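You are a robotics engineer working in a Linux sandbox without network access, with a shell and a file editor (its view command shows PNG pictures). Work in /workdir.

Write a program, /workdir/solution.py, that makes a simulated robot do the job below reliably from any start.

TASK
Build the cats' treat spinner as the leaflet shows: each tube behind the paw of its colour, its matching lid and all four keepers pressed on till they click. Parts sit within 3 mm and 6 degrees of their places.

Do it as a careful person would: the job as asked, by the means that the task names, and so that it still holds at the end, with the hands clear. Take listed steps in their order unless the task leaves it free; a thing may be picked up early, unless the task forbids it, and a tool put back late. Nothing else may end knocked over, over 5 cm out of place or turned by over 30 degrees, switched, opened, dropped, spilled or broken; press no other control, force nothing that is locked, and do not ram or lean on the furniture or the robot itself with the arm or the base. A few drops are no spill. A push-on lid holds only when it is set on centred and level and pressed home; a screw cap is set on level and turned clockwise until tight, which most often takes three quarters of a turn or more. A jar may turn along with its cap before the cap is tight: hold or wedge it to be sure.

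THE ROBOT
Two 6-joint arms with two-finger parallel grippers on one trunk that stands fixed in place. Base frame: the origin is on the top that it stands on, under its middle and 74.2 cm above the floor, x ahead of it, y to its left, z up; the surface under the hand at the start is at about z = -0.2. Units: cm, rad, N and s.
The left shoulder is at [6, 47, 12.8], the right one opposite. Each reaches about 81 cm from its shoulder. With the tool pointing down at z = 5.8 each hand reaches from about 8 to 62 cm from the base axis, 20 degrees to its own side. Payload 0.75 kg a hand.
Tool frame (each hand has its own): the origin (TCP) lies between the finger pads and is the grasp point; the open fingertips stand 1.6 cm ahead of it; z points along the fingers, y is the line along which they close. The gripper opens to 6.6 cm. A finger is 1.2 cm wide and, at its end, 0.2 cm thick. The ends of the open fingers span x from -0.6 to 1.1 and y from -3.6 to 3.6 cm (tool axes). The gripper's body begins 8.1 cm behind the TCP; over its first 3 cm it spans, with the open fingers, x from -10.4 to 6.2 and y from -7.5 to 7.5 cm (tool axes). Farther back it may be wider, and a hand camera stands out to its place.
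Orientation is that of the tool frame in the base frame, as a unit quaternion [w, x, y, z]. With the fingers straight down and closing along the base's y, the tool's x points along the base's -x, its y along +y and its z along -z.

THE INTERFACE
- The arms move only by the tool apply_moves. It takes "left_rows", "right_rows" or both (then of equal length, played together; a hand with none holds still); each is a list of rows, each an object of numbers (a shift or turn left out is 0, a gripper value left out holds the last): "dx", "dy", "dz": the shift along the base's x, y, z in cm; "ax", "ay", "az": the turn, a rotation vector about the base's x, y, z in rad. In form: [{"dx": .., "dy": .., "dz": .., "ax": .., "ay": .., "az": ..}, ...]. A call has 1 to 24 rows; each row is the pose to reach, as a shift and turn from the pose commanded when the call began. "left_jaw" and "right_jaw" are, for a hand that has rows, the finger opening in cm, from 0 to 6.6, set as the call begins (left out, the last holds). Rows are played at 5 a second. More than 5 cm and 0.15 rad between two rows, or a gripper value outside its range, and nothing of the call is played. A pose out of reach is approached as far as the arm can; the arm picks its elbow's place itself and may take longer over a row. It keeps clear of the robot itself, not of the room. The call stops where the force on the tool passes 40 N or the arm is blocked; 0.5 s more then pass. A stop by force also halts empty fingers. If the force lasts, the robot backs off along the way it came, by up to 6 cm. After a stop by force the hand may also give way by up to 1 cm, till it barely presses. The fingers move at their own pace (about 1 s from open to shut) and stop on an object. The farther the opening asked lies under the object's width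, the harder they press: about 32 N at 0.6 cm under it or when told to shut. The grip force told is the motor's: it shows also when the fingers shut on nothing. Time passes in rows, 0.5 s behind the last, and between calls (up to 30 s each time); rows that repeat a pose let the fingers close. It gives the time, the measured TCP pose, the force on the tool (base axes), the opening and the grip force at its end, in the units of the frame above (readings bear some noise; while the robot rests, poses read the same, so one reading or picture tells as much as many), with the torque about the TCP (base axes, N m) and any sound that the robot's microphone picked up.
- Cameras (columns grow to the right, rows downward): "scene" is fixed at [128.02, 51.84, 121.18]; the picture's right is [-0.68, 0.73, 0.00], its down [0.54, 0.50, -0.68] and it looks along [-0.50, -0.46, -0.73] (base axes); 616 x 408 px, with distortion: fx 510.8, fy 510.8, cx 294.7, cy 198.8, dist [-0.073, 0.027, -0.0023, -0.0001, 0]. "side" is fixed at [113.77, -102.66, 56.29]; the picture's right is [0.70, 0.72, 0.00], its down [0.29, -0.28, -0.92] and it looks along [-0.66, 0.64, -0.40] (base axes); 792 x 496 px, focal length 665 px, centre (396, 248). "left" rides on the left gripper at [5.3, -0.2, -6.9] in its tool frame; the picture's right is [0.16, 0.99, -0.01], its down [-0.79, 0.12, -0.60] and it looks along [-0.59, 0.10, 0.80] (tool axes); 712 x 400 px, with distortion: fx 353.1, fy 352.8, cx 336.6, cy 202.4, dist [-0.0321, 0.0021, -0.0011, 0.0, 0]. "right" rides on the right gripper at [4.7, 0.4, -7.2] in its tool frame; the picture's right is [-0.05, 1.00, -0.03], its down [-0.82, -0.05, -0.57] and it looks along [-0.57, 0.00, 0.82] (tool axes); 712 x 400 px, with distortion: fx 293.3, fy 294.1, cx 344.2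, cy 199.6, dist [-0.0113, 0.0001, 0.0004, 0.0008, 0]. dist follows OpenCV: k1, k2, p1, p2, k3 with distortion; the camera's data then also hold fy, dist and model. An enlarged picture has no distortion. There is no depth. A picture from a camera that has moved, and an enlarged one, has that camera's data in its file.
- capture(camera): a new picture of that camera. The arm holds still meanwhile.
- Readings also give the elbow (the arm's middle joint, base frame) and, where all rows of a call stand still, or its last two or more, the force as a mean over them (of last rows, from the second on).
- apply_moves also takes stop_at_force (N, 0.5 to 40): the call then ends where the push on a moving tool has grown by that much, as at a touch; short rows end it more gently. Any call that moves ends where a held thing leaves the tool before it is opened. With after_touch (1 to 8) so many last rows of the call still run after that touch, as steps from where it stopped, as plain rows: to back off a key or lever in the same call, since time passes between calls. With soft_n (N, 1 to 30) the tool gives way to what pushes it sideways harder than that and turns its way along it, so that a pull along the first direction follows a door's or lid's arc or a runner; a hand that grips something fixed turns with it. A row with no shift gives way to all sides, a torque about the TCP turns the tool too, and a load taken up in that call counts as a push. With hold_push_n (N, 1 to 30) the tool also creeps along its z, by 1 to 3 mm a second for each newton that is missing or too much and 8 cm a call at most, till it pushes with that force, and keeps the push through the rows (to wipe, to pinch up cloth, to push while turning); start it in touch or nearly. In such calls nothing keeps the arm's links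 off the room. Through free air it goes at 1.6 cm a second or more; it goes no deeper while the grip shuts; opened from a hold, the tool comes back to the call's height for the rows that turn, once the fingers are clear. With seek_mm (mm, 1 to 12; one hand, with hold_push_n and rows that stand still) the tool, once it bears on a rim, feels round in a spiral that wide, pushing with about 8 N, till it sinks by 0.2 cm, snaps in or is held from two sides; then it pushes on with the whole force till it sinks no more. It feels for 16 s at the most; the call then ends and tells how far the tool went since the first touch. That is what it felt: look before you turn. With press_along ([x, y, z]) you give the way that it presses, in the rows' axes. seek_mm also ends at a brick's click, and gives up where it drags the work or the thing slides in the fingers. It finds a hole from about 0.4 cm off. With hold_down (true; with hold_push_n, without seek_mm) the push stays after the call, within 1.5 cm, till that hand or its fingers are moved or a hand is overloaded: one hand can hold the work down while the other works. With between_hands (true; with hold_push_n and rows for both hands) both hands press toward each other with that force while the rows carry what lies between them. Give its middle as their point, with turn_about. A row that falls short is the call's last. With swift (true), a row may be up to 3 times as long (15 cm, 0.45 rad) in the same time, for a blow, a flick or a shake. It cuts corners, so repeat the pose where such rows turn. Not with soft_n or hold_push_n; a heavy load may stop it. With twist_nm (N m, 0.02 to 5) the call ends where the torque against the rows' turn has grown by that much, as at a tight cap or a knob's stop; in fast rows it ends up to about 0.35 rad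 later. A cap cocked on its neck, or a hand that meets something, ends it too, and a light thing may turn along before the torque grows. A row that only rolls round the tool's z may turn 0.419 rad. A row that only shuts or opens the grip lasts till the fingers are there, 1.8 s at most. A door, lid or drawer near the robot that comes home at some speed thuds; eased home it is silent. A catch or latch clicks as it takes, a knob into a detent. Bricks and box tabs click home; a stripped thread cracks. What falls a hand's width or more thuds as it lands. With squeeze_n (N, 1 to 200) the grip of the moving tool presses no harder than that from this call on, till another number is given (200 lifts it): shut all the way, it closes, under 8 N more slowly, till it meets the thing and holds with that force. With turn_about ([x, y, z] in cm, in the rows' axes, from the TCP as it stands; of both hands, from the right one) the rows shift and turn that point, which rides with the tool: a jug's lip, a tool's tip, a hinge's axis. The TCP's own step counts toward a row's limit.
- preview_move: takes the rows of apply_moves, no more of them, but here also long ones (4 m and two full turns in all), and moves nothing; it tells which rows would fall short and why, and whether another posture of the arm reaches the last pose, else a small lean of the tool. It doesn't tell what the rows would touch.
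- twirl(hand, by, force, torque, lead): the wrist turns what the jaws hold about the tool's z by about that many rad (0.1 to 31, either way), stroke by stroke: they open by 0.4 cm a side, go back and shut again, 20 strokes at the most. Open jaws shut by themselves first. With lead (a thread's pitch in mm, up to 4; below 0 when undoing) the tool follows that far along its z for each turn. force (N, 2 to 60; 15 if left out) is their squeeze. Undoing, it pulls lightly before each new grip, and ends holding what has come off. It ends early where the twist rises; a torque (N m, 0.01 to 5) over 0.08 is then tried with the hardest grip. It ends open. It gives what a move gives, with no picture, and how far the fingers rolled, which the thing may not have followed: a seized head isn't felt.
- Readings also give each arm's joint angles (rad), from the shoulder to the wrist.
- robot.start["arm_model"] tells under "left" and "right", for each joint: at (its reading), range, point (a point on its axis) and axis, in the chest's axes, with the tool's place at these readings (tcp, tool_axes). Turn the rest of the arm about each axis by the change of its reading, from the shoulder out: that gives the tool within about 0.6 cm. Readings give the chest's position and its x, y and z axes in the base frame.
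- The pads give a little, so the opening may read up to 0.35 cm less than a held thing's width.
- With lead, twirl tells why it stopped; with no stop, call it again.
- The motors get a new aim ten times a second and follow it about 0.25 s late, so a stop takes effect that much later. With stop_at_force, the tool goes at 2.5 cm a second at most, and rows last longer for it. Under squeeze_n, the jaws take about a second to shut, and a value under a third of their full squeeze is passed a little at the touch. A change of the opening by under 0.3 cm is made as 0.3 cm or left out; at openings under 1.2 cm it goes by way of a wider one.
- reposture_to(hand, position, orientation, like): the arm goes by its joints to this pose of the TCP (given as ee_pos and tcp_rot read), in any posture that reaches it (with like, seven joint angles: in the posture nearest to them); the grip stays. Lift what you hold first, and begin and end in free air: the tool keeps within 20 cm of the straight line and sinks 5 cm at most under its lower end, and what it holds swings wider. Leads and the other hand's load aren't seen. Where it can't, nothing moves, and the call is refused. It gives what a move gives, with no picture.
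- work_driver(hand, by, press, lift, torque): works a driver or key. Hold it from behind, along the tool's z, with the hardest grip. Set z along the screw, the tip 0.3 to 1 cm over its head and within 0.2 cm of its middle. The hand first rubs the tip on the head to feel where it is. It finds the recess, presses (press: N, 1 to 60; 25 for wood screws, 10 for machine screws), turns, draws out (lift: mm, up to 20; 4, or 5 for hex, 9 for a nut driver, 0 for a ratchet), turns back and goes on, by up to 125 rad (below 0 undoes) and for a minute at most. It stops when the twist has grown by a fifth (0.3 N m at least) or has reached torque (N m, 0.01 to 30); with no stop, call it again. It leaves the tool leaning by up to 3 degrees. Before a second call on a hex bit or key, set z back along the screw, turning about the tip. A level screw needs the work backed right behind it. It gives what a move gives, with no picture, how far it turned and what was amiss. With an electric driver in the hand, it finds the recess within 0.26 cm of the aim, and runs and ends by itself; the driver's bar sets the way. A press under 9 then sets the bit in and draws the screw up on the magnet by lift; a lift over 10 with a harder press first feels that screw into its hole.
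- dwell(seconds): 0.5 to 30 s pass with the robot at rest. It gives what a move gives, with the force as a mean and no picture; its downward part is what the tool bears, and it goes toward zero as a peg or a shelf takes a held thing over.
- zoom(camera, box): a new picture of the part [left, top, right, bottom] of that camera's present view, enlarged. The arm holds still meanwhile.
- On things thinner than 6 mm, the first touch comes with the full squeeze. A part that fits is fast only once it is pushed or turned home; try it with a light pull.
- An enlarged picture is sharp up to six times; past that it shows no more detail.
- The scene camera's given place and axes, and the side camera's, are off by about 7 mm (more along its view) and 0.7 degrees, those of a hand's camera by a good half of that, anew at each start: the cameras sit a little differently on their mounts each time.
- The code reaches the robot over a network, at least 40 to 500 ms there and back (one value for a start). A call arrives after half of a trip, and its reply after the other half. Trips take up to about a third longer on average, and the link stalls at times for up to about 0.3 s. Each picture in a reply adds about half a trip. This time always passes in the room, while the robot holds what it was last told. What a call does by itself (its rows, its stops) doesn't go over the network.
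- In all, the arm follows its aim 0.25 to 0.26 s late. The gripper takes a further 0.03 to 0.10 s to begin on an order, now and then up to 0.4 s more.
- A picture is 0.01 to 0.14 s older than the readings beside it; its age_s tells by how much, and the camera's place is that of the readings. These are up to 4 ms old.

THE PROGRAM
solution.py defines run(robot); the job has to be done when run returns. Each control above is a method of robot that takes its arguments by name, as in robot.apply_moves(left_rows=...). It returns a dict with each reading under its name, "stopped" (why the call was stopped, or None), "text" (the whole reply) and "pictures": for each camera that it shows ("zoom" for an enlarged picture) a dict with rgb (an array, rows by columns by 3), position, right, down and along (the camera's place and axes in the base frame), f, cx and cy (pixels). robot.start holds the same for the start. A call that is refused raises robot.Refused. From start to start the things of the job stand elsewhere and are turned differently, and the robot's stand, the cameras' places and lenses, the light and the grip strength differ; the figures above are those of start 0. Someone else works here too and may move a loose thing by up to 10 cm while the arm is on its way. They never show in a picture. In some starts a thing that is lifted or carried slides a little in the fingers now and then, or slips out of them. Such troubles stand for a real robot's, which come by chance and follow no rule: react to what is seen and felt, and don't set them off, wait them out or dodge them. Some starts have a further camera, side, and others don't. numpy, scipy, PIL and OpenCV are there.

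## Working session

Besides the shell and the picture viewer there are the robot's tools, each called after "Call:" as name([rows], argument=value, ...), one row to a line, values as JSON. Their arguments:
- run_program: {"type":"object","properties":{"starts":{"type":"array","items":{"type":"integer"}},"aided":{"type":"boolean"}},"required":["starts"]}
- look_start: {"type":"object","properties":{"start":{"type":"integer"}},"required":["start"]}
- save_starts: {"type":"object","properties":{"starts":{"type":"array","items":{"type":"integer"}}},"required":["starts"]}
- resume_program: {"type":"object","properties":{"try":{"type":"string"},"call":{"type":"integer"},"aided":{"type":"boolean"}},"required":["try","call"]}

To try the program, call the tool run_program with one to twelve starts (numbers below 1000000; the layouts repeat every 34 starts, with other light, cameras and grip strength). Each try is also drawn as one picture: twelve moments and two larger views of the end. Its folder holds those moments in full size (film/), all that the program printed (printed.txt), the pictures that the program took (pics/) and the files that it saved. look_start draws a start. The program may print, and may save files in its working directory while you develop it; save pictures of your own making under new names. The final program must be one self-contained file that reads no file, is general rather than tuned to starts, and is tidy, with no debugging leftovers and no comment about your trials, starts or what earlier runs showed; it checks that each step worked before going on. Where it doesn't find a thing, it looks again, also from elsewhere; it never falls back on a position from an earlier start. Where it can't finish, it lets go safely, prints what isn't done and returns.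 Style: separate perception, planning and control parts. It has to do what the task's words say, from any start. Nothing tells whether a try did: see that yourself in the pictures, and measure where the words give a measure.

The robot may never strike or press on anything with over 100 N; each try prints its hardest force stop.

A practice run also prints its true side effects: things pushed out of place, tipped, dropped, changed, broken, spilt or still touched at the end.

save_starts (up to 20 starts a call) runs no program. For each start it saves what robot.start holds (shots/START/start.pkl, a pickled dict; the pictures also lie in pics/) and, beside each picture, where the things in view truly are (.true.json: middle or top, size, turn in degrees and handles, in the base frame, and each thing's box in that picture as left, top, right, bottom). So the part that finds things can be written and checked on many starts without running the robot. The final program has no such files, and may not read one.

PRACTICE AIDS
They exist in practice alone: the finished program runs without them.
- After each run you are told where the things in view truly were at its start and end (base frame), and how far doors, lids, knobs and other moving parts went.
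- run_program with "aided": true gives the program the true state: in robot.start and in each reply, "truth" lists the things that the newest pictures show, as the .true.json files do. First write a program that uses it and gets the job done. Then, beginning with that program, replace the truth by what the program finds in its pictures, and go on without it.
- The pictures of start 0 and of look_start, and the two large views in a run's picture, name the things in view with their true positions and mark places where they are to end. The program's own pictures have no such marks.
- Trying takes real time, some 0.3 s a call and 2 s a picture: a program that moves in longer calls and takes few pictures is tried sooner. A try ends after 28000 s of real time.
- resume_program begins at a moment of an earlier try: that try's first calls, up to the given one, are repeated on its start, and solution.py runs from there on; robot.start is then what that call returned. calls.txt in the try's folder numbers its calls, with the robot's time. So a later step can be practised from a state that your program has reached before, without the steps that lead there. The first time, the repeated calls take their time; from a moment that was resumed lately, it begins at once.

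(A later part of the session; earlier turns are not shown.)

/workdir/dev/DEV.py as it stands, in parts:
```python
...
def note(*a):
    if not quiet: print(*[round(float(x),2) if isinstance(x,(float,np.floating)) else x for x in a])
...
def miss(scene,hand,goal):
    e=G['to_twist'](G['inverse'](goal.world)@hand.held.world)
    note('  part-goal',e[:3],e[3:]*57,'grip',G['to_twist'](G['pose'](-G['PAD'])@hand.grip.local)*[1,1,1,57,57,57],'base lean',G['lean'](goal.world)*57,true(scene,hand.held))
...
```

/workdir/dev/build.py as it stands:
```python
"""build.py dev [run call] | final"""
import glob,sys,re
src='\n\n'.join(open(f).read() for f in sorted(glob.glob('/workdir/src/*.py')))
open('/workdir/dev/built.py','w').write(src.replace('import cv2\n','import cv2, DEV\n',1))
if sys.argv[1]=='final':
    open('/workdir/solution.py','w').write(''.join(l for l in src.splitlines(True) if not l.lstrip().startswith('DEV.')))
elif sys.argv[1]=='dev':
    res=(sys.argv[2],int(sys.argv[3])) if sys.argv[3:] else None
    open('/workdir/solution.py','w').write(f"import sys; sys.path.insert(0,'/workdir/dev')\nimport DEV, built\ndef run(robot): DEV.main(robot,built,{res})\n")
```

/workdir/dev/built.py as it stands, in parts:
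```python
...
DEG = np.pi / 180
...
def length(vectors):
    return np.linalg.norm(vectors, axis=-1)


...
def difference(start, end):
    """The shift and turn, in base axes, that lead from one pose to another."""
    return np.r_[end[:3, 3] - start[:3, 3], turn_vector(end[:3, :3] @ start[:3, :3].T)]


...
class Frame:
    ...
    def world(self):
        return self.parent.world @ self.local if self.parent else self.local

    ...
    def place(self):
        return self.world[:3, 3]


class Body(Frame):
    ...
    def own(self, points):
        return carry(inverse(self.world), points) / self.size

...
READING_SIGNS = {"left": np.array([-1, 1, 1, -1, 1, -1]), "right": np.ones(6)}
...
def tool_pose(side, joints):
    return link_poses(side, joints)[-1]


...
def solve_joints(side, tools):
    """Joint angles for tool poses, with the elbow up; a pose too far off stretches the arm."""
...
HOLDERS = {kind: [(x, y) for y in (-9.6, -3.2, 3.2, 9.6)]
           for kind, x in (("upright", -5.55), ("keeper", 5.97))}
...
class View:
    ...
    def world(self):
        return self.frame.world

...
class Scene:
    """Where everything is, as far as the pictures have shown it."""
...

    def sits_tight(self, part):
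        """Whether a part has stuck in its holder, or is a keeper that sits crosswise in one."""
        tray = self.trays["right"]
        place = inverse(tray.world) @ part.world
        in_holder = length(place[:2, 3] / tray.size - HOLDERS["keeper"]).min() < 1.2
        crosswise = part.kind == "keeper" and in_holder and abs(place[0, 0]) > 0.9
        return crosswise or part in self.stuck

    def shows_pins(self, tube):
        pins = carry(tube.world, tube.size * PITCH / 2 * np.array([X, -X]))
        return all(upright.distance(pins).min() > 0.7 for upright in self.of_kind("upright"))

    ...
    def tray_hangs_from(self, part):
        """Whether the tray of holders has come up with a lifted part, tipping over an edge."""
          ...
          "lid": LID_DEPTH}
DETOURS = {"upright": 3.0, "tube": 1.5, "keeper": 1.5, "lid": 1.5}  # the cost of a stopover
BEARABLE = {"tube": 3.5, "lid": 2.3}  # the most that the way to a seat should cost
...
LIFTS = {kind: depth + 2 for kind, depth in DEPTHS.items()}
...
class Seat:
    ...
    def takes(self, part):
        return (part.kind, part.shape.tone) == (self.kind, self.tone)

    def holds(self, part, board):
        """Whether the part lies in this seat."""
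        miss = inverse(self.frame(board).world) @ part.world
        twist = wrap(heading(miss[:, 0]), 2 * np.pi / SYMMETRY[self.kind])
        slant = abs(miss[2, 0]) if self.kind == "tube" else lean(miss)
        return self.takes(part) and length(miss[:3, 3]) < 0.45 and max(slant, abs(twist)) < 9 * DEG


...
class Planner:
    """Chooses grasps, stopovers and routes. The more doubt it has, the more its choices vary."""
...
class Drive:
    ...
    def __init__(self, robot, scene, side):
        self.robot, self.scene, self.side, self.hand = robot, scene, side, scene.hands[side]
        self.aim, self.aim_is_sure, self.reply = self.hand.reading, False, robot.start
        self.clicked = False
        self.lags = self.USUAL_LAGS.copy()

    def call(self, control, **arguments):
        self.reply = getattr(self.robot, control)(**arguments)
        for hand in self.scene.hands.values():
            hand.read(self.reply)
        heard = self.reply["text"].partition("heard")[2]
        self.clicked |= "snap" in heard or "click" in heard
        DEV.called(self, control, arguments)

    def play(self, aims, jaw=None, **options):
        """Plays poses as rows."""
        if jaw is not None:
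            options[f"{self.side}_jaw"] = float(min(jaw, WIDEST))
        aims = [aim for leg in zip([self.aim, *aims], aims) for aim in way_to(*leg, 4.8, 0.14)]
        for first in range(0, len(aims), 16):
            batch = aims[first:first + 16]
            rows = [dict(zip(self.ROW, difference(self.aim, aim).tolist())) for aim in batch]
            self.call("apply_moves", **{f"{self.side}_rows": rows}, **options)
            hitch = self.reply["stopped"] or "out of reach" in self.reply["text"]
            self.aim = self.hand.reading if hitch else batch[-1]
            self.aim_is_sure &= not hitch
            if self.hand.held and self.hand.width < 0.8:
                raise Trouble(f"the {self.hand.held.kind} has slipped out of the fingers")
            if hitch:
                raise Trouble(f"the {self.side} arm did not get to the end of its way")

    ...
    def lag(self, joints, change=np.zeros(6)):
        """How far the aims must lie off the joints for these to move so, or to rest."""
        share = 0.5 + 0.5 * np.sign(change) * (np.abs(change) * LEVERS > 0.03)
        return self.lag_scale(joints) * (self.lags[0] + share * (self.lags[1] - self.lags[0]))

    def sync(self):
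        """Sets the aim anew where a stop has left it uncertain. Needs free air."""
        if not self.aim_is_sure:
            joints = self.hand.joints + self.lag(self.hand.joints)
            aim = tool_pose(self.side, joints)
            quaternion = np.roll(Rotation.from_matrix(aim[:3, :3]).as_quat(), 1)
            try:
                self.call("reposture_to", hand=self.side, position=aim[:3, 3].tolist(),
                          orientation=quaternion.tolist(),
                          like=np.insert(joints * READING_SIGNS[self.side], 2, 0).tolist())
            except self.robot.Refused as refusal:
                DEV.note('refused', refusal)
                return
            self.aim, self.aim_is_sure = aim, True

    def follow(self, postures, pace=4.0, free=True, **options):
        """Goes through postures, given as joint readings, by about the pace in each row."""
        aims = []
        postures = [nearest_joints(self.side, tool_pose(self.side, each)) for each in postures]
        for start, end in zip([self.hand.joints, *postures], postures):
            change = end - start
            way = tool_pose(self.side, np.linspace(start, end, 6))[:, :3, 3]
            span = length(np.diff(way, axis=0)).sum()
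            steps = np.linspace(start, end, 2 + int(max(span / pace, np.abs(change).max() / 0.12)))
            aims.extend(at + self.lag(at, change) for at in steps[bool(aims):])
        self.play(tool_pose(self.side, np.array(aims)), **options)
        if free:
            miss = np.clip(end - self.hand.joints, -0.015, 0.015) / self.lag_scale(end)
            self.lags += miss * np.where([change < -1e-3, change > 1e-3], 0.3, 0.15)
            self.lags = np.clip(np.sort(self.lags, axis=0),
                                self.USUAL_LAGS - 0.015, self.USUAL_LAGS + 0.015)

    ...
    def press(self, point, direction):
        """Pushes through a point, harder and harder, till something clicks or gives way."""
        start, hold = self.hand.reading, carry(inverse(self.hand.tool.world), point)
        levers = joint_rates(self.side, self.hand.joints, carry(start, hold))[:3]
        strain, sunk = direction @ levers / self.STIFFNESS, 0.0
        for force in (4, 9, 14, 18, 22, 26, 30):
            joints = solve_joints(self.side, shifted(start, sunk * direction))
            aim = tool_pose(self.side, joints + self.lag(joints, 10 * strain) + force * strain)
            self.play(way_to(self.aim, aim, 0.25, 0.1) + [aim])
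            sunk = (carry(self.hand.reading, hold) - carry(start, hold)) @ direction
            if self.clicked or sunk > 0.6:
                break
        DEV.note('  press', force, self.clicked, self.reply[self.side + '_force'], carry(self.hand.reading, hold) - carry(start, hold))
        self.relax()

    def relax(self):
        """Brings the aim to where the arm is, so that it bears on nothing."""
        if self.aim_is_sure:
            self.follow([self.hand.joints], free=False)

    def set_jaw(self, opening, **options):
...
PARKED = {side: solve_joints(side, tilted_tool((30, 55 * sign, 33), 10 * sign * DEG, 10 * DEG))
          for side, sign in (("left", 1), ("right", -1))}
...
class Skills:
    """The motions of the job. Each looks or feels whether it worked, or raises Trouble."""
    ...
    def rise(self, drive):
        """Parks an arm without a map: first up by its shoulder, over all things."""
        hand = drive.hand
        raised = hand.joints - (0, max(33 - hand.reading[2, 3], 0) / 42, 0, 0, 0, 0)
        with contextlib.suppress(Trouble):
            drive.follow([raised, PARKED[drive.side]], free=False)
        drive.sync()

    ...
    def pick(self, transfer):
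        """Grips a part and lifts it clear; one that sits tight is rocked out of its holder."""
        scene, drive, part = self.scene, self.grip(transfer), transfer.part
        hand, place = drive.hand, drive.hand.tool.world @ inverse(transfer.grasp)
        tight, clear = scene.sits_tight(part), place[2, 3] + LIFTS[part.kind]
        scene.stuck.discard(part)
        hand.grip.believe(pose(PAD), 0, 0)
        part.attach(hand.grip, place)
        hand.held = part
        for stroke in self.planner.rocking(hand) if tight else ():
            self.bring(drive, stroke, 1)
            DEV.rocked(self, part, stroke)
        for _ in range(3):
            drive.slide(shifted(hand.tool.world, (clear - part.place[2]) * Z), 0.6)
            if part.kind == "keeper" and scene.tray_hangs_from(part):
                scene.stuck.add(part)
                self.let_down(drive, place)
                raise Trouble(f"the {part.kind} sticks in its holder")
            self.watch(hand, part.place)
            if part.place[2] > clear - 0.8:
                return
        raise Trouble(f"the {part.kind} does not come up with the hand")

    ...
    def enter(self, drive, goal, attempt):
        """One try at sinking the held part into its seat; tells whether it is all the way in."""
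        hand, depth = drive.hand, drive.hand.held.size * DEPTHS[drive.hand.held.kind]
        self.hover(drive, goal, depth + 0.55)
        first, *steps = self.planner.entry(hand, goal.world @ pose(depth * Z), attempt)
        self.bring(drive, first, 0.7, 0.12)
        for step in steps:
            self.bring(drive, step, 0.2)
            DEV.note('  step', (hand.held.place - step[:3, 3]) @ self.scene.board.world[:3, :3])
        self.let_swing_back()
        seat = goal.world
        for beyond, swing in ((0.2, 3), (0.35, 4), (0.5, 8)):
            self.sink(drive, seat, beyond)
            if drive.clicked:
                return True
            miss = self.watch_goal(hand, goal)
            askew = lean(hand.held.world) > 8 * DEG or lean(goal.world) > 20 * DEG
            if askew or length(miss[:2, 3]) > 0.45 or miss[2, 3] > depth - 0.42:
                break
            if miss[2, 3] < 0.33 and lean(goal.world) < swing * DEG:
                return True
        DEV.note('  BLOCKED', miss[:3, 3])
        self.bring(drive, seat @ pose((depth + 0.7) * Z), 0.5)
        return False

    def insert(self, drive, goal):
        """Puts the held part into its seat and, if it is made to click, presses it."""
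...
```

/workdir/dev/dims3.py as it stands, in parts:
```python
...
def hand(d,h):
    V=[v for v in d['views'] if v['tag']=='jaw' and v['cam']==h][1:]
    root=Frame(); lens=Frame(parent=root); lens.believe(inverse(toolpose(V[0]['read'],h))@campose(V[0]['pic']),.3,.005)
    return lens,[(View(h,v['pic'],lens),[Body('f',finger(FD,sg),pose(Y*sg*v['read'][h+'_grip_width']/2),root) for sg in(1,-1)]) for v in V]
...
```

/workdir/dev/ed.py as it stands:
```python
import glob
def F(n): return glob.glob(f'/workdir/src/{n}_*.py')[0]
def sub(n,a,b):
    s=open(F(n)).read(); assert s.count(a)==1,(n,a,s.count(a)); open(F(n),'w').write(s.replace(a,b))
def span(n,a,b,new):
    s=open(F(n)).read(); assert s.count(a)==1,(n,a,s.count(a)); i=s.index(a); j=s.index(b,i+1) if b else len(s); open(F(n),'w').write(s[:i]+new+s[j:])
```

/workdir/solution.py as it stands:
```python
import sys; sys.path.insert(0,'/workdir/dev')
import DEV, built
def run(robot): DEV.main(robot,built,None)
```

```bash
cd /workdir/dev; ./x <<'EOF'
import glob,os
for run,side,lo,hi in(('051_start680006','right',380,1300),('049_start6801','left',0,900)):
  cs=sorted(int(os.path.basename(f)[:-4]) for f in glob.glob(f'/workdir/runs/{run}/ckpt/*'))
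  last=None
  for c in cs:
    if lo<c<hi:
        d=ck(run,c).skills.drives[side]
        s=f"{d.hand.reading[:3,3]} {difference(d.hand.reading,d.aim)*[1,1,1,57,57,57]} {((solve_joints(side,d.aim)-d.hand.joints)*1e3).round().astype(int).tolist()} {(d.lags.mean(0)*1e3).round().astype(int).tolist()}"
        if s!=last: print(c,s)
        last=s
EOF
awk '/look 62 /{p=1} /look 67 /{p=0} p' ../runs/051_start680006/log.txt | grep -v seated | cut -c1-400 | sed 's/stops so far: 1, the hardest at 40 N$//' | head -50
```

```text
386 [ 30.04 -54.81  32.87] [-0.37 -0.12  0.52 -0.19 -0.81 -0.54] [-11, -13, -6, 2, 5, -1] [-2, -21, -11, 1, 1, -4]
410 [ 55.37 -23.54   6.9 ] [ 0.6   0.04  2.6   0.87 -2.64 -0.45] [-3, -38, -17, 5, 3, 7] [-3, -21, -9, 5, 1, 2]
440 [40.32  3.26 18.43] [ 0.1  -0.08  2.31  1.92 -1.4  -0.09] [-3, -30, -11, 5, 0, -3] [-1, -19, -15, 2, 1, 3]
457 [ 30.2  -55.18  33.3 ] [-0.5   0.11  0.29 -0.21 -0.75 -0.68] [-2, -21, 8, -1, -1, 10] [0, -24, -12, 1, 0, 3]
469 [ 30.29 -55.09  33.25] [-0.52  0.32  0.28 -0.28 -0.65 -0.31] [7, -24, 10, -3, 1, 12] [1, -27, -9, 0, 1, 4]
485 [ 30.28 -55.05  33.2 ] [-0.51  0.28  0.33 -0.28 -0.77 -0.31] [5, -24, 8, -2, 1, 10] [1, -27, -9, 0, 1, 4]
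533 [ 57.29 -29.04   8.17] [ 0.    0.28  2.42  0.89 -2.8  -0.8 ] [4, -58, 25, 7, -23, 7] [3, -36, 4, 7, -18, 3]
606 [39.98  1.24 17.99] [-0.38 -0.06  1.51  1.44 -1.14 -0.73] [7, -40, 26, -6, -22, 17] [6, -36, 4, -4, -18, 15]
618 [39.99  1.24 17.99] [-0.39 -0.06  1.51  1.44 -1.14 -0.73] [7, -41, 27, -7, -22, 17] [6, -36, 4, -4, -18, 15]
834 [39.83  1.28 18.09] [-0.53  0.43  1.09  1.36 -0.64 -0.54] [13, -21, 7, -2, -16, 21] [8, -34, 4, -3, -17, 15]
846 [39.82  1.28 18.09] [-0.52  0.43  1.09  1.45 -0.71 -0.64] [13, -23, 11, -3, -20, 22] [8, -34, 4, -3, -17, 15]
867 [50.62 -9.05  8.32] [-0.42  0.27  2.17  1.81 -1.45 -0.59] [10, -46, 16, -5, -4, 24] [7, -28, 4, -9, -8, 15]
889 [ 58.93 -35.66   7.7 ] [ 0.16  0.07  2.31  0.29 -2.34 -0.72] [0, -48, 10, 8, -9, 6] [2, -32, 4, 7, -13, 3]
921 [39.16 -2.47 19.03] [-0.38 -0.3   1.7   1.49 -1.24 -0.95] [6, -44, 20, -10, -19, 22] [6, -33, 4, 0, -18, 14]
951 [ 60.88 -38.94   7.71] [ 0.1   0.23  2.57  0.65 -3.22 -0.47] [5, -56, 17, -4, -15, 18] [5, -33, 4, -5, -12, 15]
1079 [38.63 -6.21 20.57] [-0.2  -0.17  2.2   2.02 -1.93 -1.2 ] [4, -45, 6, -7, -13, 23] [8, -34, 4, -5, -16, 15]
1102 [52.82 -9.23  6.69] [ 0.05  0.4   2.88  2.19 -2.51 -0.38] [7, -50, 6, -11, -9, 21] [6, -27, 4, -11, -6, 15]
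1132 [ 36.84 -14.16  19.54] [-0.04 -0.12  1.61  1.57 -1.6  -1.35] [1, -36, 2, -6, -12, 25] [7, -33, 4, -3, -15, 15]
1150 [ 30.34 -55.01  32.93] [-0.54 -0.01  0.72 -0.59 -1.42 -1.45] [-3, -25, -3, -6, 0, 21] [6, -34, 4, -3, -13, 15]
1198 [ 30.34 -55.01  32.94] [-0.54 -0.01  0.71 -0.59 -1.42 -1.45] [-3, -26, -2, -6, 0, 21] [6, -34, 4, -3, -13, 15]
1248 [ 30.34 -55.01  32.95] [-0.54 -0.01  0.7  -0.59 -1.42 -1.45] [-3, -26, -2, -6, 0, 21] [6, -34, 4, -3, -13, 15]
1280 [ 30.34 -55.01  32.96] [-0.54 -0.01  0.69 -0.58 -1.31 -1.45] [-2, -25, -2, -6, 1, 21] [6, -34, 4, -3, -13, 15]
42 [29.92 54.87 33.22] [-0.18  0.16  0.26  0.04 -0.75 -0.09] [14, -9, -1, -7, -3, 13] [5, -20, -9, -1, -4, 4]
66 [45.25 10.23  7.39] [ 0.7  -0.27  2.46 -1.85 -2.44  0.59] [4, -33, -23, -2, 0, -6] [2, -20, -10, -4, -2, 1]
87 [44.49  8.43  7.93] [ 0.53 -0.06  2.59 -2.05 -2.35  0.8 ] [5, -44, -6, 0, -6, -7] [1, -22, -8, -3, -4, 0]
108 [30.13 54.92 33.01] [-0.4   0.14  0.41  0.13 -0.79  0.6 ] [13, -15, -1, -3, 2, 1] [3, -23, -8, -4, -3, 1]
133 [30.13 54.92 33.01] [-0.4   0.14  0.41  0.14 -0.9   0.6 ] [13, -16, 0, -3, 1, 1] [3, -23, -8, -4, -3, 1]
149 [30.13 54.92 33.01] [-0.4   0.14  0.41  0.13 -0.79  0.6 ] [13, -15, -1, -3, 2, 1] [3, -23, -8, -4, -3, 1]
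176 [30.12 54.92 33.  ] [-0.39  0.14  0.42  0.14 -0.9   0.6 ] [13, -16, -1, -3, 1, 1] [3, -23, -8, -4, -3, 1]
263 [30.11 54.93 32.99] [-0.38  0.13  0.43  0.04 -0.91  0.47] [14, -15, -2, -6, 2, 4] [3, -23, -8, -4, -3, 1]
281 [43.72 25.69 14.79] [ 0.4  -0.3   1.7  -1.44 -2.01 -0.1 ] [0, -22, -19, 8, 0, -2] [1, -21, -12, 2, 0, 2]
307 [52.52  0.64 19.7 ] [-0.4  -0.15  2.75 -1.89 -1.63 -0.16] [-6, -34, -12, 0, 3, -4] [0, -19, -15, 1, -2, -1]
323 [49.8  36.69 14.91] [ 0.35 -0.17  2.01 -0.91 -2.26 -0.28] [0, -29, -22, -1, 5, 9] [0, -21, -12, 2, 0, 1]
355 [47.79  5.72 19.11] [-0.02  0.17  2.09 -1.27 -1.57  0.01] [2, -30, -9, 1, 4, 1] [-1, -24, -10, -1, -3, -1]
372 [50.27 45.57 14.84] [ 0.46 -0.15  1.91 -0.2  -2.66  0.25] [-3, -26, -22, -1, 1, -7] [-3, -20, -10, -2, -2, -2]
396 [42.99  8.63 19.76] [-0.17 -0.34  2.46 -2.14 -2.04 -0.24] [-7, -29, -26, 2, 4, -3] [-2, -22, -8, 0, -3, -2]
417 [29.87 54.84 32.67] [-0.21  0.04  0.59  0.25 -0.9   0.07] [6, -10, -11, -2, 5, 4] [-2, -20, -11, 1, -1, -2]
445 [29.87 54.84 32.66] [-0.21  0.04  0.6   0.25 -0.9   0.07] [6, -10, -12, -2, 5, 4] [-2, -20, -11, 1, -1, -2]
469 [29.86 54.86 32.66] [-0.2   0.02  0.6   0.26 -1.01  0.07] [5, -11, -10, -2, 3, 3] [-2, -20, -11, 1, -1, -2]
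481 [30.07 55.04 32.98] [-0.03  0.08  0.81  0.34 -1.32  0.02] [6, -6, -21, -3, 3, 4] [-1, -22, -11, 0, -2, -1]
520 [29.76 54.9  32.77] [-0.2   0.06  0.63  0.33 -0.93  0.18] [5, -9, -13, -1, 5, 2] [2, -24, -12, 1, 0, -1]
536 [51.72  1.33 20.04] [-0.38 -0.06  3.57 -2.18 -2.55 -0.3 ] [-7, -45, -16, 7, 2, -1] [2, -28, -6, 1, -6, -2]
559 [30.09 55.   32.96] [-0.51 -0.02  0.37  0.25 -0.96  0.09] [8, -22, 6, -3, -1, 6] [2, -31, -5, 1, -5, -1]
587 [30.09 55.01 32.96] [-0.51 -0.03  0.37  0.25 -0.96  0.09] [8, -22, 6, -3, -1, 5] [2, -31, -5, 1, -5, -1]
609 [30.08 55.01 32.95] [-0.5  -0.03  0.38  0.25 -0.96  0.09] [8, -22, 5, -3, -1, 5] [2, -31, -5, 1, -5, -1]
627 [30.08 55.   32.95] [-0.5  -0.02  0.38  0.25 -0.96  0.09] [8, -22, 5, -3, -1, 6] [2, -31, -5, 1, -5, -1]
681 [30.08 55.   32.94] [-0.5  -0.02  0.39  0.25 -0.96  0.09] [8, -22, 5, -3, 0, 6] [2, -31, -5, 1, -5, -1]
701 [58.16 22.52  5.31] [ 0.48 -0.34  2.78 -1.49 -2.77 -0.07] [-2, -41, -9, 12, -1, -8] [-1, -28, -4, 7, -1, -7]
755 [52.28  0.75 19.86] [-0.52 -0.24  3.13 -2.3  -2.17 -0.23] [-9, -42, -6, 4, -6, -7] [-3, -31, 1, 2, -12, -5]
774 [58.04 31.16  4.73] [ 0.53 -0.24  2.58 -1.02 -2.75 -0.14] [-1, -41, -8, 4, -1, -1] [-1, -29, 0, 7, -5, -6]
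821 [47.27  5.09 20.16] [-0.6  -0.04  2.31 -1.39 -1.53 -0.07] [-10, -40, -1, 9, 5, -12] [-3, -29, -3, 1, -5, -4]
839 [61.7  43.44  4.98] [ 0.46 -0.19  2.92 -0.39 -3.12 -0.22] [-2, -49, -5, -3, -1, 3] [-2, -27, -3, 1, -6, -2]
869 [43.25  8.73 21.3 ] [-0.    0.42  2.47 -2.38 -2.15  0.53] [6, -49, 5, -2, -13, -3] [-1, -30, 3, 1, -6, -3]
  look 62 c426 t=492 own 0.73 tool [ 0.06 -0.    0.02] board [0.84 0.76 0.  ] upright [0.8 0.8 0. ] keeper [0.49 0.65 0.96]
  part-goal [-0.33  0.04 -0.  ] [-0.12 -2.3  -0.18] grip [-0.03 -0.01  0.06 -0.07  0.06  0.4 ] base lean 1.41 TRUE err [-0.03 -0.1  -0.09] tilt 1 foot,top [12.17 15.14]
  press 30 False [-3.6, -4.2, 32.8] [-0.04 -0.43 -0.15]
  look 63 c440 t=512 own 0.73 tool [-0.02  0.01  0.02] board [0.77 0.79 0.  ] keeper [0.68 0.72 0.98] moved 0.38
  RELEASED [ 0.42  0.02 13.02] 0.74 TRUE err [-0.04  0.05 -0.08] tilt 1 foot,top [12.17 15.03]
== ckpt 440 t=512 real 834
  route 1 2 [2.74 4.  ] 88.18
  route 1 2 [4.   3.02] 86.01
  look 64 c447 t=524 own 0.65 tool [-0.01  0.05 -0.07] board [0.75 0.8  0.69] keeper [0.67 0.73 0.89]
  settle 0 [-0.07  0.   -0.19  0.4   0.17  0.1 ]
   > 457 540.2 apply_moves {'left_rows': 5} [40.9   7.18 15.92] F [-3.4, 4.8, -0.1] w 0.0 stops so far: 1, the hardest at 40 N | stopped in row 4 (left hand): the force on the tool passed its limit at 40 N (the readings are from after the stop); the commanded pose is now the measured one
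Trouble: the left arm did not get to the end of its way.
== ckpt 457 t=540 real 871
   > 458 541.8 dwell {'seconds': 1} [40.92  7.16 15.93] F [-0.9, 2.3, 0.3] w 0.0 
   > 459 542.6 reposture_to {'hand': 'left'} [40.9   7.19 15.92] F [0.2, 2.1, -0.6] w 0.0 
  route 2 3 [0.08 4.  ] 103.32
   > 460 546.8 apply_moves {'left_rows': 16} [32.47 51.88 33.93] F [4.7, 0.0, 3.5] w 0.0 
   > 461 548.0 apply_moves {'left_rows': 2} [29.93 54.97 33.25] F [1.4, -0.8, 3.0] w 0.0 
   > 462 549.5 dwell {'seconds': 1} [ 30.2  -55.18  33.3 ] F [0.4, -2.0, 1.0] w 6.31 
  route 1 1 [4. 4.] 0.83
   > 463 551.0 apply_moves {'right_rows': 2} [ 30.29 -55.09  33.25] F [3.5, -1.9, 3.7] w 6.31 
== ckpt 469 t=551 real 885
  route 1 2 [4. 3.] 85.14
   > 470 556.5 apply_moves {'left_rows': 16, 'left_jaw': 6.6} [40.91  7.   19.16] F [0.9, -0.3, 1.9] w 6.57 
  look 65 c473 t=556 own 0.65 tool [ 0.    0.06 -0.03] board [0.79 0.79 0.73] keeper [0.67 0.76 0.8 ]
   > 474 559.0 apply_moves {'left_rows': 1, 'left_jaw': 0.0} [41.06  7.05 18.84] F [2.0, -2.0, 2.2] w 0.0 
   > 475 560.6 apply_moves {'left_rows': 5} [41.12  7.01 16.34] F [1.2, -1.7, 1.6] w 0.0 
  settle 0 [-0.08  0.03 -0.    0.08  0.24 -0.  ]
   > 476 562.2 apply_moves {'left_rows': 5} [41.17  6.77 15.89] F [4.8, -3.7, 10.0] w 0.0 
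   > 477 563.4 apply_moves {'left_rows': 3} [41.13  6.85 15.88] F [-1.1, 0.5, 10.9] w 0.0 
   > 478 565.0 apply_moves {'left_rows': 5} [41.18  6.88 15.88] F [3.1, -3.0, 17.6] w 0.0 
   > 479 566.6 apply_moves {'left_rows': 5} [41.13  7.1  15.85] F [0.6, -1.4, 20.4] w 0.0 
   > 480 568.2 apply_moves {'left_rows': 5} [41.22  7.02 15.84] F [2.8, -3.9, 28.7] w 0.0 
   > 481 569.5 apply_moves {'left_rows': 4} [41.19  7.03 15.83] F [3.1, -2.7, 32.2] w 0.0 
   > 482 570.9 apply_moves {'left_rows': 4} [41.17  7.03 15.82] F [3.9, -3.9, 34.7] w 0.0 
   > 483 572.3 apply_moves {'left_rows': 4} [41.21  7.15 15.8 ] F [2.6, -1.7, 39.3] w 0.0 
  press 30 False [2.6, -1.7, 39.3] [ 0.04  0.39 -0.09]
   > 484 573.5 apply_moves {'left_rows': 3} [41.29  7.13 16.03] F [-4.3, 4.3, -1.9] w 0.0 
   > 485 575.1 apply_moves {'left_rows': 5} [41.18  7.05 18.9 ] F [-6.2, 7.2, -3.5] w 0.0 
== ckpt 485 t=575 real 918
  route 1 3 [3.02 3.01] 26.53
   > 486 579.2 apply_moves {'left_rows': 15, 'left_jaw': 6.6} [40.86  6.78 18.44] F [1.2, -1.0, 2.2] w 6.61 
  look 66 c489 t=579 own 0.60 tool [ 0.01  0.05 -0.1 ] board [0.79 0.79 0.52] keeper [0.67 0.79 0.99]
   > 490 581.7 apply_moves {'left_rows': 1, 'left_jaw': 0.0} [40.88  6.76 18.08] F [2.6, -3.2, 3.0] w 0.0 
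   > 491 583.2 apply_moves {'left_rows': 4} [40.92  7.05 16.2 ] F [5.5, -7.8, 1.5] w 0.0 
  settle 0 [-0.03 -0.03  0.01 -0.01 -0.07  0.23]
   > 492 584.8 apply_moves {'left_rows': 5} [40.96  6.83 15.78] F [3.4, -4.6, 10.6] w 0.0 
   > 493 586.0 apply_moves {'left_rows': 3} [40.89  6.91 15.8 ] F [3.6, -5.4, 10.8] w 0.0 
   > 494 587.5 apply_moves {'left_rows': 5} [40.84  6.93 15.78] F [1.1, 0.4, 12.9] w 0.0 
   > 495 589.1 apply_moves {'left_rows': 5} [40.82  6.94 15.76] F [2.0, -3.4, 20.5] w 0.0 
```

```bash
cd /workdir/dev; cat >> hook.py <<'EOF'
def drift(robot):
    scene=Scene(robot); sk=Skills(robot,scene,Planner(scene))
    for d in sk.drives.values(): sk.rise(d)
    d=sk.drives['right']; P=PARKED['right']; rnd=np.random.default_rng(0)
    def probe(tag):
        out=[]
        for s in (1,-1):
            d.follow([P+s*.06],free=False); d.follow([P],1,free=False); out.append(difference(tool_pose('right',P),d.hand.reading))
        print(tag,np.mean(out,0)*[1,1,1,57,57,57],flush=True)
    def sync(): d.aim_is_sure=False; d.sync()
    probe('start'); probe('again')
    for k in range(3): d.follow([P+rnd.normal(0,.05,6)],free=False); sync(); probe('sync')
    for k in range(30): d.follow([P+rnd.normal(0,.004,6)],1,free=False)
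    probe('small moves')
    for el in (1.0,.75,.55,.47):
        F=np.array([.6,.45,el,.2,1.2,.5]); sync()
        d.follow([F],free=False); print('   far',d.hand.reading[:3,3]); d.follow([P],free=False); probe(f'far {el}')
        d.follow([F],free=False)
        for k in range(12): d.follow([F+rnd.normal(0,.01,6)],1,free=False)
        d.follow([P],free=False); probe(f'far small {el}')
        d.follow([F],free=False); sync(); d.follow([P],free=False); probe(f'far sync {el}')
EOF
echo "import sys; sys.path.insert(0,'/workdir/dev')
import DEV, built, hook
def run(robot): DEV.main(robot,built,None,hook.drift)" > ../solution.py; ./x <<'EOF'
for el in (1,.47): print(tool_pose('right',np.array([.6,.45,el,.2,1.2,.5]))[:3,3])
print(PARKED['right'], ck('051_start680006',440).scene.hands['right'].joints, ck('051_start680006',606).scene.hands['right'].joints,ck('049_start6801',536).scene.hands['left'].joints)
EOF
```

```text
[ 51.43 -11.44  23.61]
[ 52.68 -10.58  45.27]
[-0.35 -0.41  1.64  0.03  1.74 -0.16] [ 0.86  0.47  1.23  0.46  0.82 -0.69] [ 0.9   0.6   0.9   0.19  1.28 -0.48] [-0.8   0.57  1.    0.08  0.84 -0.09]
```

Call:
run_program(starts=[680006], aided=true)

```text
start 680006: the program ran to its end; ended at 304 s after 192 calls; force stops 0; side effects: none; picture: runs/052_start680006/film.png
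truly, at the start (base frame, cm): spinner board middle [47.9, 2.4, 0.4], turned -154.0 degrees; slotted upright middle [47.1, -43.0, 6.0], turned -81.0 degrees; slotted upright middle [46.1, -36.8, 6.0], turned -81.0 degrees; slotted upright middle [45.2, -30.6, 6.0], turned -81.0 degrees; slotted upright middle [44.3, -24.4, 6.0], turned -81.0 degrees; treat tube middle [41.5, 26.6, 4.6], turned -46.0 degrees; treat tube middle [37.0, 19.0, 4.6], turned 93.0 degrees; treat tube middle [36.6, 39.0, 4.6], turned 21.0 degrees; black keeper middle [58.8, -39.3, 1.1], turned -66.0 degrees; black keeper middle [57.2, -35.1, 1.2], turned -93.0 degrees; black keeper middle [56.3, -28.9, 1.2], turned 99.0 degrees; black keeper middle [55.4, -22.7, 1.2], turned 99.0 degrees; tube lid middle [50.1, 20.5, 0.3], turned -179.0 degrees; tube lid middle [50.8, 26.6, 0.3], turned 2.0 degrees; tube lid middle [47.9, 39.0, 0.3], turned -160.0 degrees; treat spinner leaflet middle [18.1, 4.3, 11.8], turned 97.0 degrees
truly, at the end (base frame, cm): spinner board middle [47.9, 2.4, 0.4], turned -154.0 degrees; slotted upright middle [47.1, -43.0, 6.0], turned -81.0 degrees; slotted upright middle [46.1, -36.8, 6.0], turned -81.0 degrees; slotted upright middle [45.2, -30.6, 6.0], turned -81.0 degrees; slotted upright middle [44.3, -24.4, 6.0], turned -81.0 degrees; treat tube middle [41.5, 26.6, 4.6], turned -46.0 degrees; treat tube middle [37.0, 19.0, 4.6], turned 93.0 degrees; treat tube middle [36.6, 39.0, 4.6], turned 21.0 degrees; black keeper middle [58.8, -39.3, 1.1], turned -66.0 degrees; black keeper middle [57.2, -35.1, 1.2], turned -93.0 degrees; black keeper middle [56.3, -28.9, 1.2], turned 99.0 degrees; black keeper middle [55.4, -22.7, 1.2], turned 99.0 degrees; tube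 lid middle [50.1, 20.5, 0.3], turned -179.0 degrees; tube lid middle [50.8, 26.6, 0.3], turned 2.0 degrees; tube lid middle [47.9, 39.0, 0.3], turned -160.0 degrees; green shorts middle [31.7, -64.8, 2.8], its own corners (two of the hem, then the upper outer ends) [[28.4, -70.1, -0.3], [39.1, -66.8, -0.3], [41.0, -68.8, 2.1], [28.6, -74.4, 0.1]], the middle of its top edge [40.3, -64.6, 4.1], 19% lying open
```

```bash
cd /workdir; cut -c1-200 runs/052*/log.txt
```

```text
start [ 0.02 -0.1   0.11 -0.23 -0.17 -0.04]
again [-0.03  0.1   0.01 -0.1  -0.13 -0.14]
sync [-0.06 -0.03  0.11 -0.11 -0.3  -0.2 ]
sync [ 0.03 -0.08  0.12 -0.22 -0.23 -0.21]
sync [-0.03 -0.05  0.11 -0.24 -0.23  0.02]
small moves [ 0.06 -0.08  0.13 -0.11 -0.13 -0.09]
   far [ 51.17 -11.41  23.64]
far 1.0 [-0.1  -0.04 -0.06 -0.19 -0.35  0.02]
far small 1.0 [-0.01 -0.12  0.11 -0.11 -0.19 -0.14]
far sync 1.0 [ 0.   -0.03  0.11 -0.23 -0.17 -0.04]
   far [ 53.25 -10.14  33.66]
far 0.75 [ 0.    0.1   0.07 -0.14 -0.07 -0.26]
far small 0.75 [-0.07 -0.03  0.05 -0.13 -0.3  -0.03]
far sync 0.75 [-0.   -0.01  0.04 -0.16 -0.18 -0.15]
   far [53.   -9.93 41.83]
far 0.55 [-0.05  0.    0.11 -0.15 -0.07 -0.15]
far small 0.55 [ 0.02 -0.08  0.04 -0.28 -0.11 -0.05]
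far sync 0.55 [-0.05 -0.08  0.1  -0.19 -0.41 -0.03]
   far [ 52.26 -10.57  44.85]
far 0.47 [-0.   -0.1   0.14 -0.11 -0.19 -0.09]
far small 0.47 [-0.02 -0.08  0.05 -0.29 -0.23 -0.05]
far sync 0.47 [-0.01 -0.05  0.16 -0.12 -0.3  -0.09]
END calls 192 real 225 cpu 1 MB 92
```

```bash
cd /workdir; python3 - <<'EOF'
import glob,re,numpy as np
np.set_printoptions(precision=2,suppress=True,linewidth=200)
R={'keeper':[],'lid':[]}; steps=[]
for f in sorted(glob.glob('runs/0[345]*/log.txt')):
    kind=None;last=None
    for l in open(f):
        w=l.split()
        if not w: continue
        if w[0]=='GRIP': kind=w[1]
        nums=lambda: [float(x) for x in re.findall(r'-?\d+\.\d*',l)]
        if w[0]=='part-goal': n=nums(); last=n[:6]+[float(l.split('base lean')[1].split()[0])] if 'base lean' in l else None
        if w[0]=='RELEASED': last=None
        if w[0]=='step' and kind=='keeper' and f>'runs/040': steps.append(nums())
        if w[0]=='press' and last and kind in R: R[kind].append((f[5:-8],*last,int(w[1]),w[2]=='True',*nums()[-3:]))
for k,v in R.items():
    a=np.array([r[1:] for r in v],float); off=np.hypot(a[:,0],a[:,1]); print(k,len(a),'forces',np.unique(a[:,7],return_counts=True),'off pct',np.percentile(off,[50,75,90,97]))
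    for i in list(np.argsort(-off)[:10])+[i for i in range(len(a)) if a[i,7]>20]: print('  ',v[i][0],a[i])
s=np.array(steps); print(len(s),s.mean(0),s.std(0),np.percentile(np.abs(s),[90,97],axis=0))
EOF
```

```text
keeper 173 forces (array([14., 18., 22., 30.]), array([95, 75,  2,  1])) off pct [0.04 0.07 0.09 0.16]
   051_start680006 [-0.33  0.04 -0.   -0.12 -2.3  -0.18  1.41 30.    0.   -0.04 -0.43 -0.15]
   036_start3417 [-0.28  0.05  0.14  0.68  0.41  0.6   0.76 18.    1.   -0.15 -0.06 -0.18]
   049_start6812 [-0.24  0.01  0.02  0.3  -0.49  0.23  0.55 18.    1.   -0.04 -0.23 -0.09]
   049_start6801 [ 0.01 -0.23  0.02 -1.44  1.78  0.09  0.39 14.    1.   -0.02  0.1  -0.21]
   047_start3458 [ 0.18  0.03  0.21 -0.37  4.    0.42  0.18 18.    1.   -0.   -0.2  -0.18]
   038_start3426 [-0.14 -0.09  0.17  0.15 -1.31  0.31  0.98 14.    1.   -0.13 -0.04 -0.14]
   032_start3406 [ 0.1   0.1   0.05  1.21 -1.    1.52  0.25 18.    1.   -0.   -0.07 -0.19]
   036_start3423 [ 0.14  0.    0.14  0.5  -3.09  0.21  0.65 14.    1.   -0.03 -0.08 -0.17]
   047_start3458 [-0.13  0.01  0.09  0.36  5.35  0.06  0.11 18.    1.   -0.02 -0.11 -0.15]
   038_start3433 [ 0.12  0.04  0.17 -0.27 -3.29  0.48  0.53 18.    1.   -0.15 -0.07 -0.18]
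   047_start3439 [ 0.07 -0.03  0.13 -0.92  0.64  0.31  0.57 22.    1.   -0.17 -0.15 -0.18]
   047_start3465 [-0.03 -0.02  0.15 -0.25  0.23  0.38  0.22 22.    1.   -0.07 -0.09 -0.23]
   051_start680006 [-0.33  0.04 -0.   -0.12 -2.3  -0.18  1.41 30.    0.   -0.04 -0.43 -0.15]
lid 127 forces (array([ 9., 14., 18., 22., 30.]), array([43, 52, 28,  1,  3])) off pct [0.08 0.11 0.13 0.17]
   038_start3428 [-0.18  0.15  0.09  0.18  1.32  0.01  0.6  14.    1.   -0.02 -0.01 -0.22]
   034_start3413 [-0.19 -0.04  0.12 -0.18  2.5  -0.16  0.4  14.    1.   -0.06  0.   -0.16]
   034_start3414 [ 0.12  0.14  0.01  0.53  1.1   0.03  1.04 14.    1.   -0.04  0.08 -0.16]
   034_start3415 [-0.01 -0.17  0.1   1.61 -0.88 -0.27  1.34 18.    1.   -0.05  0.06 -0.15]
   046_start3433 [ 0.15 -0.07  0.09  0.11 -0.24  0.49  0.37 18.    1.   -0.14  0.15 -0.43]
   036_start3423 [ 0.14  0.07  0.09  0.1  -0.46  0.1   0.58 14.    1.   -0.    0.15 -0.21]
   034_start3414 [ 0.12 -0.1  -0.    1.59  0.51 -0.18  0.89 14.    1.   -0.09  0.12 -0.18]
   034_start3414 [-0.13  0.08  0.09  0.35 -1.17 -0.18  1.58 14.    1.   -0.06 -0.04 -0.18]
   051_start680013 [ 0.09  0.12 -0.07 -0.99 -1.15  2.4   1.47 30.    1.    0.    0.07 -0.13]
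   030_start3004 [ 0.07 -0.12 -0.01 -0.96 -0.63  1.17  0.25  9.    1.   -0.02  0.1  -0.14]
   030_start3001 [-0.09 -0.02 -0.15 -0.84 -0.47 -0.69  2.03 30.    0.   -0.1  -0.05 -0.12]
   046_start3433 [-0.02 -0.11  0.2   0.97 -4.14 -2.28  2.69 30.    0.   -0.18 -0.11 -0.23]
   047_start3439 [ 0.02 -0.02  0.02  0.35  0.51  0.27  0.37 22.    1.   -0.15  0.16 -0.21]
   051_start680013 [ 0.09  0.12 -0.07 -0.99 -1.15  2.4   1.47 30.    1.    0.    0.07 -0.13]
84 [-0.03  0.01  0.02] [0.11 0.08 0.23] [[0.19 0.12 0.43]
 [0.32 0.2  0.55]]
```

```bash
cd /workdir; grep -H "  press \(2[26]\|30\)" runs/0[345]*/log.txt | cut -c6-120; grep -A12 "press 30 False" runs/030_start3001/log.txt runs/046_start3433/log.txt | grep -E "press|RELEASED" | cut -c1-170; python3 - <<'EOF'
import glob,re,numpy as np
np.set_printoptions(precision=2,suppress=True,linewidth=200)
R={}
for f in sorted(glob.glob('runs/0[45]*/log.txt')):
    kind=None
    for l in open(f):
        w=l.split()
        if not w: continue
        if w[0]=='GRIP': kind=w[1]
        if w[0]=='RELEASED':
            n=[float(x) for x in re.findall(r'-?\d+\.\d*',l)][:4]
            if kind=='keeper' and abs(n[2]-13)<1 or kind=='lid' and abs(n[2]-2.45)<1 and abs(n[0])<2: R.setdefault(kind,[]).append(n)
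for k,v in R.items():
    a=np.array(v); print(k,len(a),a.mean(0),np.sort(np.hypot(a[:,0],a[:,1]))[-6:],np.sort(a[:,3])[-5:],a[:,2].min(),a[:,2].max())
EOF
```

```text
030_start3001/log.txt:  press 30 False [-0.5, -1.4, 33.8] [-0.1  -0.05 -0.12]
046_start3433/log.txt:  press 30 False [4.8, -5.9, 39.1] [-0.18 -0.11 -0.23]
047_start3439/log.txt:  press 22 True [-0.3, 1.2, 24.8] [-0.17 -0.15 -0.18]
047_start3439/log.txt:  press 22 True [-1.7, 2.6, 25.1] [-0.15  0.16 -0.21]
047_start3465/log.txt:  press 22 True [3.4, 2.1, 26.6] [-0.07 -0.09 -0.23]
051_start680006/log.txt:  press 30 False [-3.6, -4.2, 32.8] [-0.04 -0.43 -0.15]
051_start680006/log.txt:  press 30 False [2.6, -1.7, 39.3] [ 0.04  0.39 -0.09]
051_start680006/log.txt:  press 30 False [-1.5, 1.3, 37.2] [-0.21  0.24 -0.08]
051_start680013/log.txt:  press 30 True [-4.9, 6.0, 35.0] [ 0.    0.07 -0.13]
runs/030_start3001/log.txt:  press 30 False [-0.5, -1.4, 33.8] [-0.1  -0.05 -0.12]
runs/030_start3001/log.txt-  RELEASED [ 0.07 -0.    2.4 ] 1.33 TRUE err [-0.1   0.12 -0.09] tilt 0 foot,top [13.75 15.06]
runs/046_start3433/log.txt:  press 30 False [4.8, -5.9, 39.1] [-0.18 -0.11 -0.23]
runs/046_start3433/log.txt-  RELEASED [-0.02 -0.01  2.51] 0.4 TRUE err [-0.1  -0.01 -0.15] tilt 0 foot,top [13.93 15.27]
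runs/046_start3433/log.txt-  press 14 True [-3.3, -1.9, 19.1] [ 0.04 -0.11 -0.22]
keeper 75 [ 0.   -0.   13.04  1.  ] [0.14 0.14 0.15 0.16 0.16 0.42] [2.4  2.55 3.22 3.49 4.28] 13.01 13.11
lid 55 [0.   0.01 2.41 0.57] [0.13 0.14 0.14 0.15 0.18 0.24] [1.07 1.12 1.15 1.22 1.38] 2.38 2.51
```

```bash
cd /workdir/dev; cat > /tmp/e2.py <<'EOF'
import sys; sys.path.insert(0,'/workdir/dev')
from ed import *
sub('50','''DETOURS = {''','''SLACKS = {"upright": 0.45, "tube": 0.45, "keeper": 0.23, "lid": 0.45}  # how far off a seat's middle
DETOURS = {''')
sub('50','''        return self.takes(part) and length(miss[:3, 3]) < 0.45 and max(slant, abs(twist)) < 9 * DEG
''','''        near = length(miss[:2, 3]) < SLACKS[self.kind] and abs(miss[2, 3]) < 0.4
        return self.takes(part) and near and max(slant, abs(twist)) < 9 * DEG
''')
sub('70','''length(miss[:2, 3]) > 0.45 or''','''length(miss[:2, 3]) > SLACKS[hand.held.kind] or''')
sub('60','''        self.aim, self.aim_is_sure, self.reply = self.hand.reading, False, robot.start
        self.clicked = False
''','''        self.aim, self.reply, self.clicked = self.hand.reading, robot.start, False
''')
sub('60','''            self.aim_is_sure &= not hitch
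''','')
span('60','''    def sync(self):''','''    def follow(''','''    def sync(self):
        """Sets the aim anew, since stops and pushes leave it uncertain."""
        joints = self.hand.joints + self.lag(self.hand.joints)
        aim = tool_pose(self.side, joints)
        quaternion = np.roll(Rotation.from_matrix(aim[:3, :3]).as_quat(), 1)
        DEV.before = self.hand.reading
        with contextlib.suppress(self.robot.Refused):
            self.call("reposture_to", hand=self.side, position=aim[:3, 3].tolist(),
                      orientation=quaternion.tolist(),
                      like=np.insert(joints * READING_SIGNS[self.side], 2, 0).tolist())
            self.aim = aim
        DEV.synced(self, aim)

''')
sub('60','''        if self.aim_is_sure:
            self.follow([self.hand.joints], free=False)
''','''        self.follow([self.hand.joints], free=False)
''')
sub('60','''        for force in (4, 9, 14, 18, 22, 26, 30):
''','''        for force in (4, 9, 14, 18, 22, 25, 28, 31):
''')
sub('60','''            if self.clicked or sunk > 0.6:
''','''            if self.clicked or sunk > 0.6 or length(self.reply[f"{self.side}_force"]) > 35:
''')
sub('70','''            if part.kind == "keeper" and scene.tray_hangs_from(part):
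''','''            if from_holder and scene.tray_hangs_from(part):
''')
sub('70','''        tight, clear = scene.sits_tight(part), place[2, 3] + LIFTS[part.kind]
''','''        from_holder, tight = scene.in_keeper_holder(part), scene.sits_tight(part)
        clear = place[2, 3] + LIFTS[part.kind]
''')
span('40','''    def sits_tight(self''','''    def shows_pins''','''    def in_keeper_holder(self, part):
        spot = self.trays["right"].own(part.place)[:2]
        return part.kind == "keeper" and length(spot - HOLDERS["keeper"]).min() < 1.2

    def sits_tight(self, part):
        """Whether a part has stuck in its holder, or is a keeper that sits crosswise in one."""
        crosswise = abs(self.trays["right"].world[:3, 0] @ part.world[:3, 0]) > 0.9
        return part in self.stuck or (crosswise and self.in_keeper_holder(part))

''')
EOF
python3 /tmp/e2.py; cat >> DEV.py <<'EOF'
before=None
def synced(drive,aim):
    d=G['difference'](before,drive.hand.reading)
    if drive.aim is not aim: note('refused sync',drive.side,drive.hand.reading[:3,3],drive.hand.joints)
    elif np.linalg.norm(d[:3])>.25: note('  SYNC moved',drive.side,d*[1,1,1,57,57,57])
EOF
python3 build.py dev 051_start680006 440; cd ../src; awk 'length>100 && $0 !~ /^ *DEV\./ {print FILENAME":"FNR": "$0}' *; grep -n aim_is_sure *
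```

```text
(no output)
```

Call:
resume_program(try="051_start680006", call=440, aided=true)

```text
start 680006: the program ran to its end; ended at 896 s after 358 calls; force stops 0; side effects: none; picture: runs/053_start680006/film.png
truly, at the start (base frame, cm): spinner board middle [47.9, 2.4, 0.4], turned -154.0 degrees; slotted upright middle [47.1, -43.0, 6.0], turned -81.0 degrees; slotted upright middle [46.1, -36.8, 6.0], turned -81.0 degrees; slotted upright middle [45.2, -30.6, 6.0], turned -81.0 degrees; slotted upright middle [44.3, -24.4, 6.0], turned -81.0 degrees; treat tube middle [41.5, 26.6, 4.6], turned -46.0 degrees; treat tube middle [37.0, 19.0, 4.6], turned 93.0 degrees; treat tube middle [36.6, 39.0, 4.6], turned 21.0 degrees; black keeper middle [58.8, -39.3, 1.1], turned -66.0 degrees; black keeper middle [57.2, -35.1, 1.2], turned -93.0 degrees; black keeper middle [56.3, -28.9, 1.2], turned 99.0 degrees; black keeper middle [55.4, -22.7, 1.2], turned 99.0 degrees; tube lid middle [50.1, 20.5, 0.3], turned -179.0 degrees; tube lid middle [50.8, 26.6, 0.3], turned 2.0 degrees; tube lid middle [47.9, 39.0, 0.3], turned -160.0 degrees; treat spinner leaflet middle [18.1, 4.3, 11.8], turned 97.0 degrees
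truly, at the end (base frame, cm): spinner board middle [39.2, -2.3, 0.4], turned -101.0 degrees; slotted upright middle [39.9, 1.1, 6.3], turned -102.0 degrees; slotted upright middle [38.6, -5.6, 6.3], turned -102.0 degrees; slotted upright middle [37.2, -12.3, 6.3], turned -102.0 degrees; slotted upright middle [41.3, 7.8, 6.3], turned 79.0 degrees; treat tube middle [40.6, 4.4, 8.7], turned -102.0 degrees; treat tube middle [39.3, -2.2, 8.7], turned 79.0 degrees; treat tube middle [37.9, -8.8, 8.7], turned -102.0 degrees; black keeper middle [37.2, -12.3, 12.5], turned 79.0 degrees; black keeper middle [39.9, 1.1, 12.5], turned -102.0 degrees; black keeper middle [38.6, -5.5, 12.5], turned 78.0 degrees; black keeper middle [41.3, 7.8, 12.5], turned 79.0 degrees; tube lid middle [40.6, 4.4, 13.3], turned 111.0 degrees; tube lid middle [39.3, -2.2, 13.3], turned -24.0 degrees; tube lid middle [37.9, -8.8, 13.3], turned -172.0 degrees; green shorts middle [31.7, -64.8, 2.8], its own corners (two of the hem, then the upper outer ends) [[28.4, -70.1, -0.3], [39.1, -66.8, -0.3], [41.0, -68.8, 2.1], [28.6, -74.4, 0.1]], the middle of its top edge [40.3, -64.6, 4.1], 19% lying open
```

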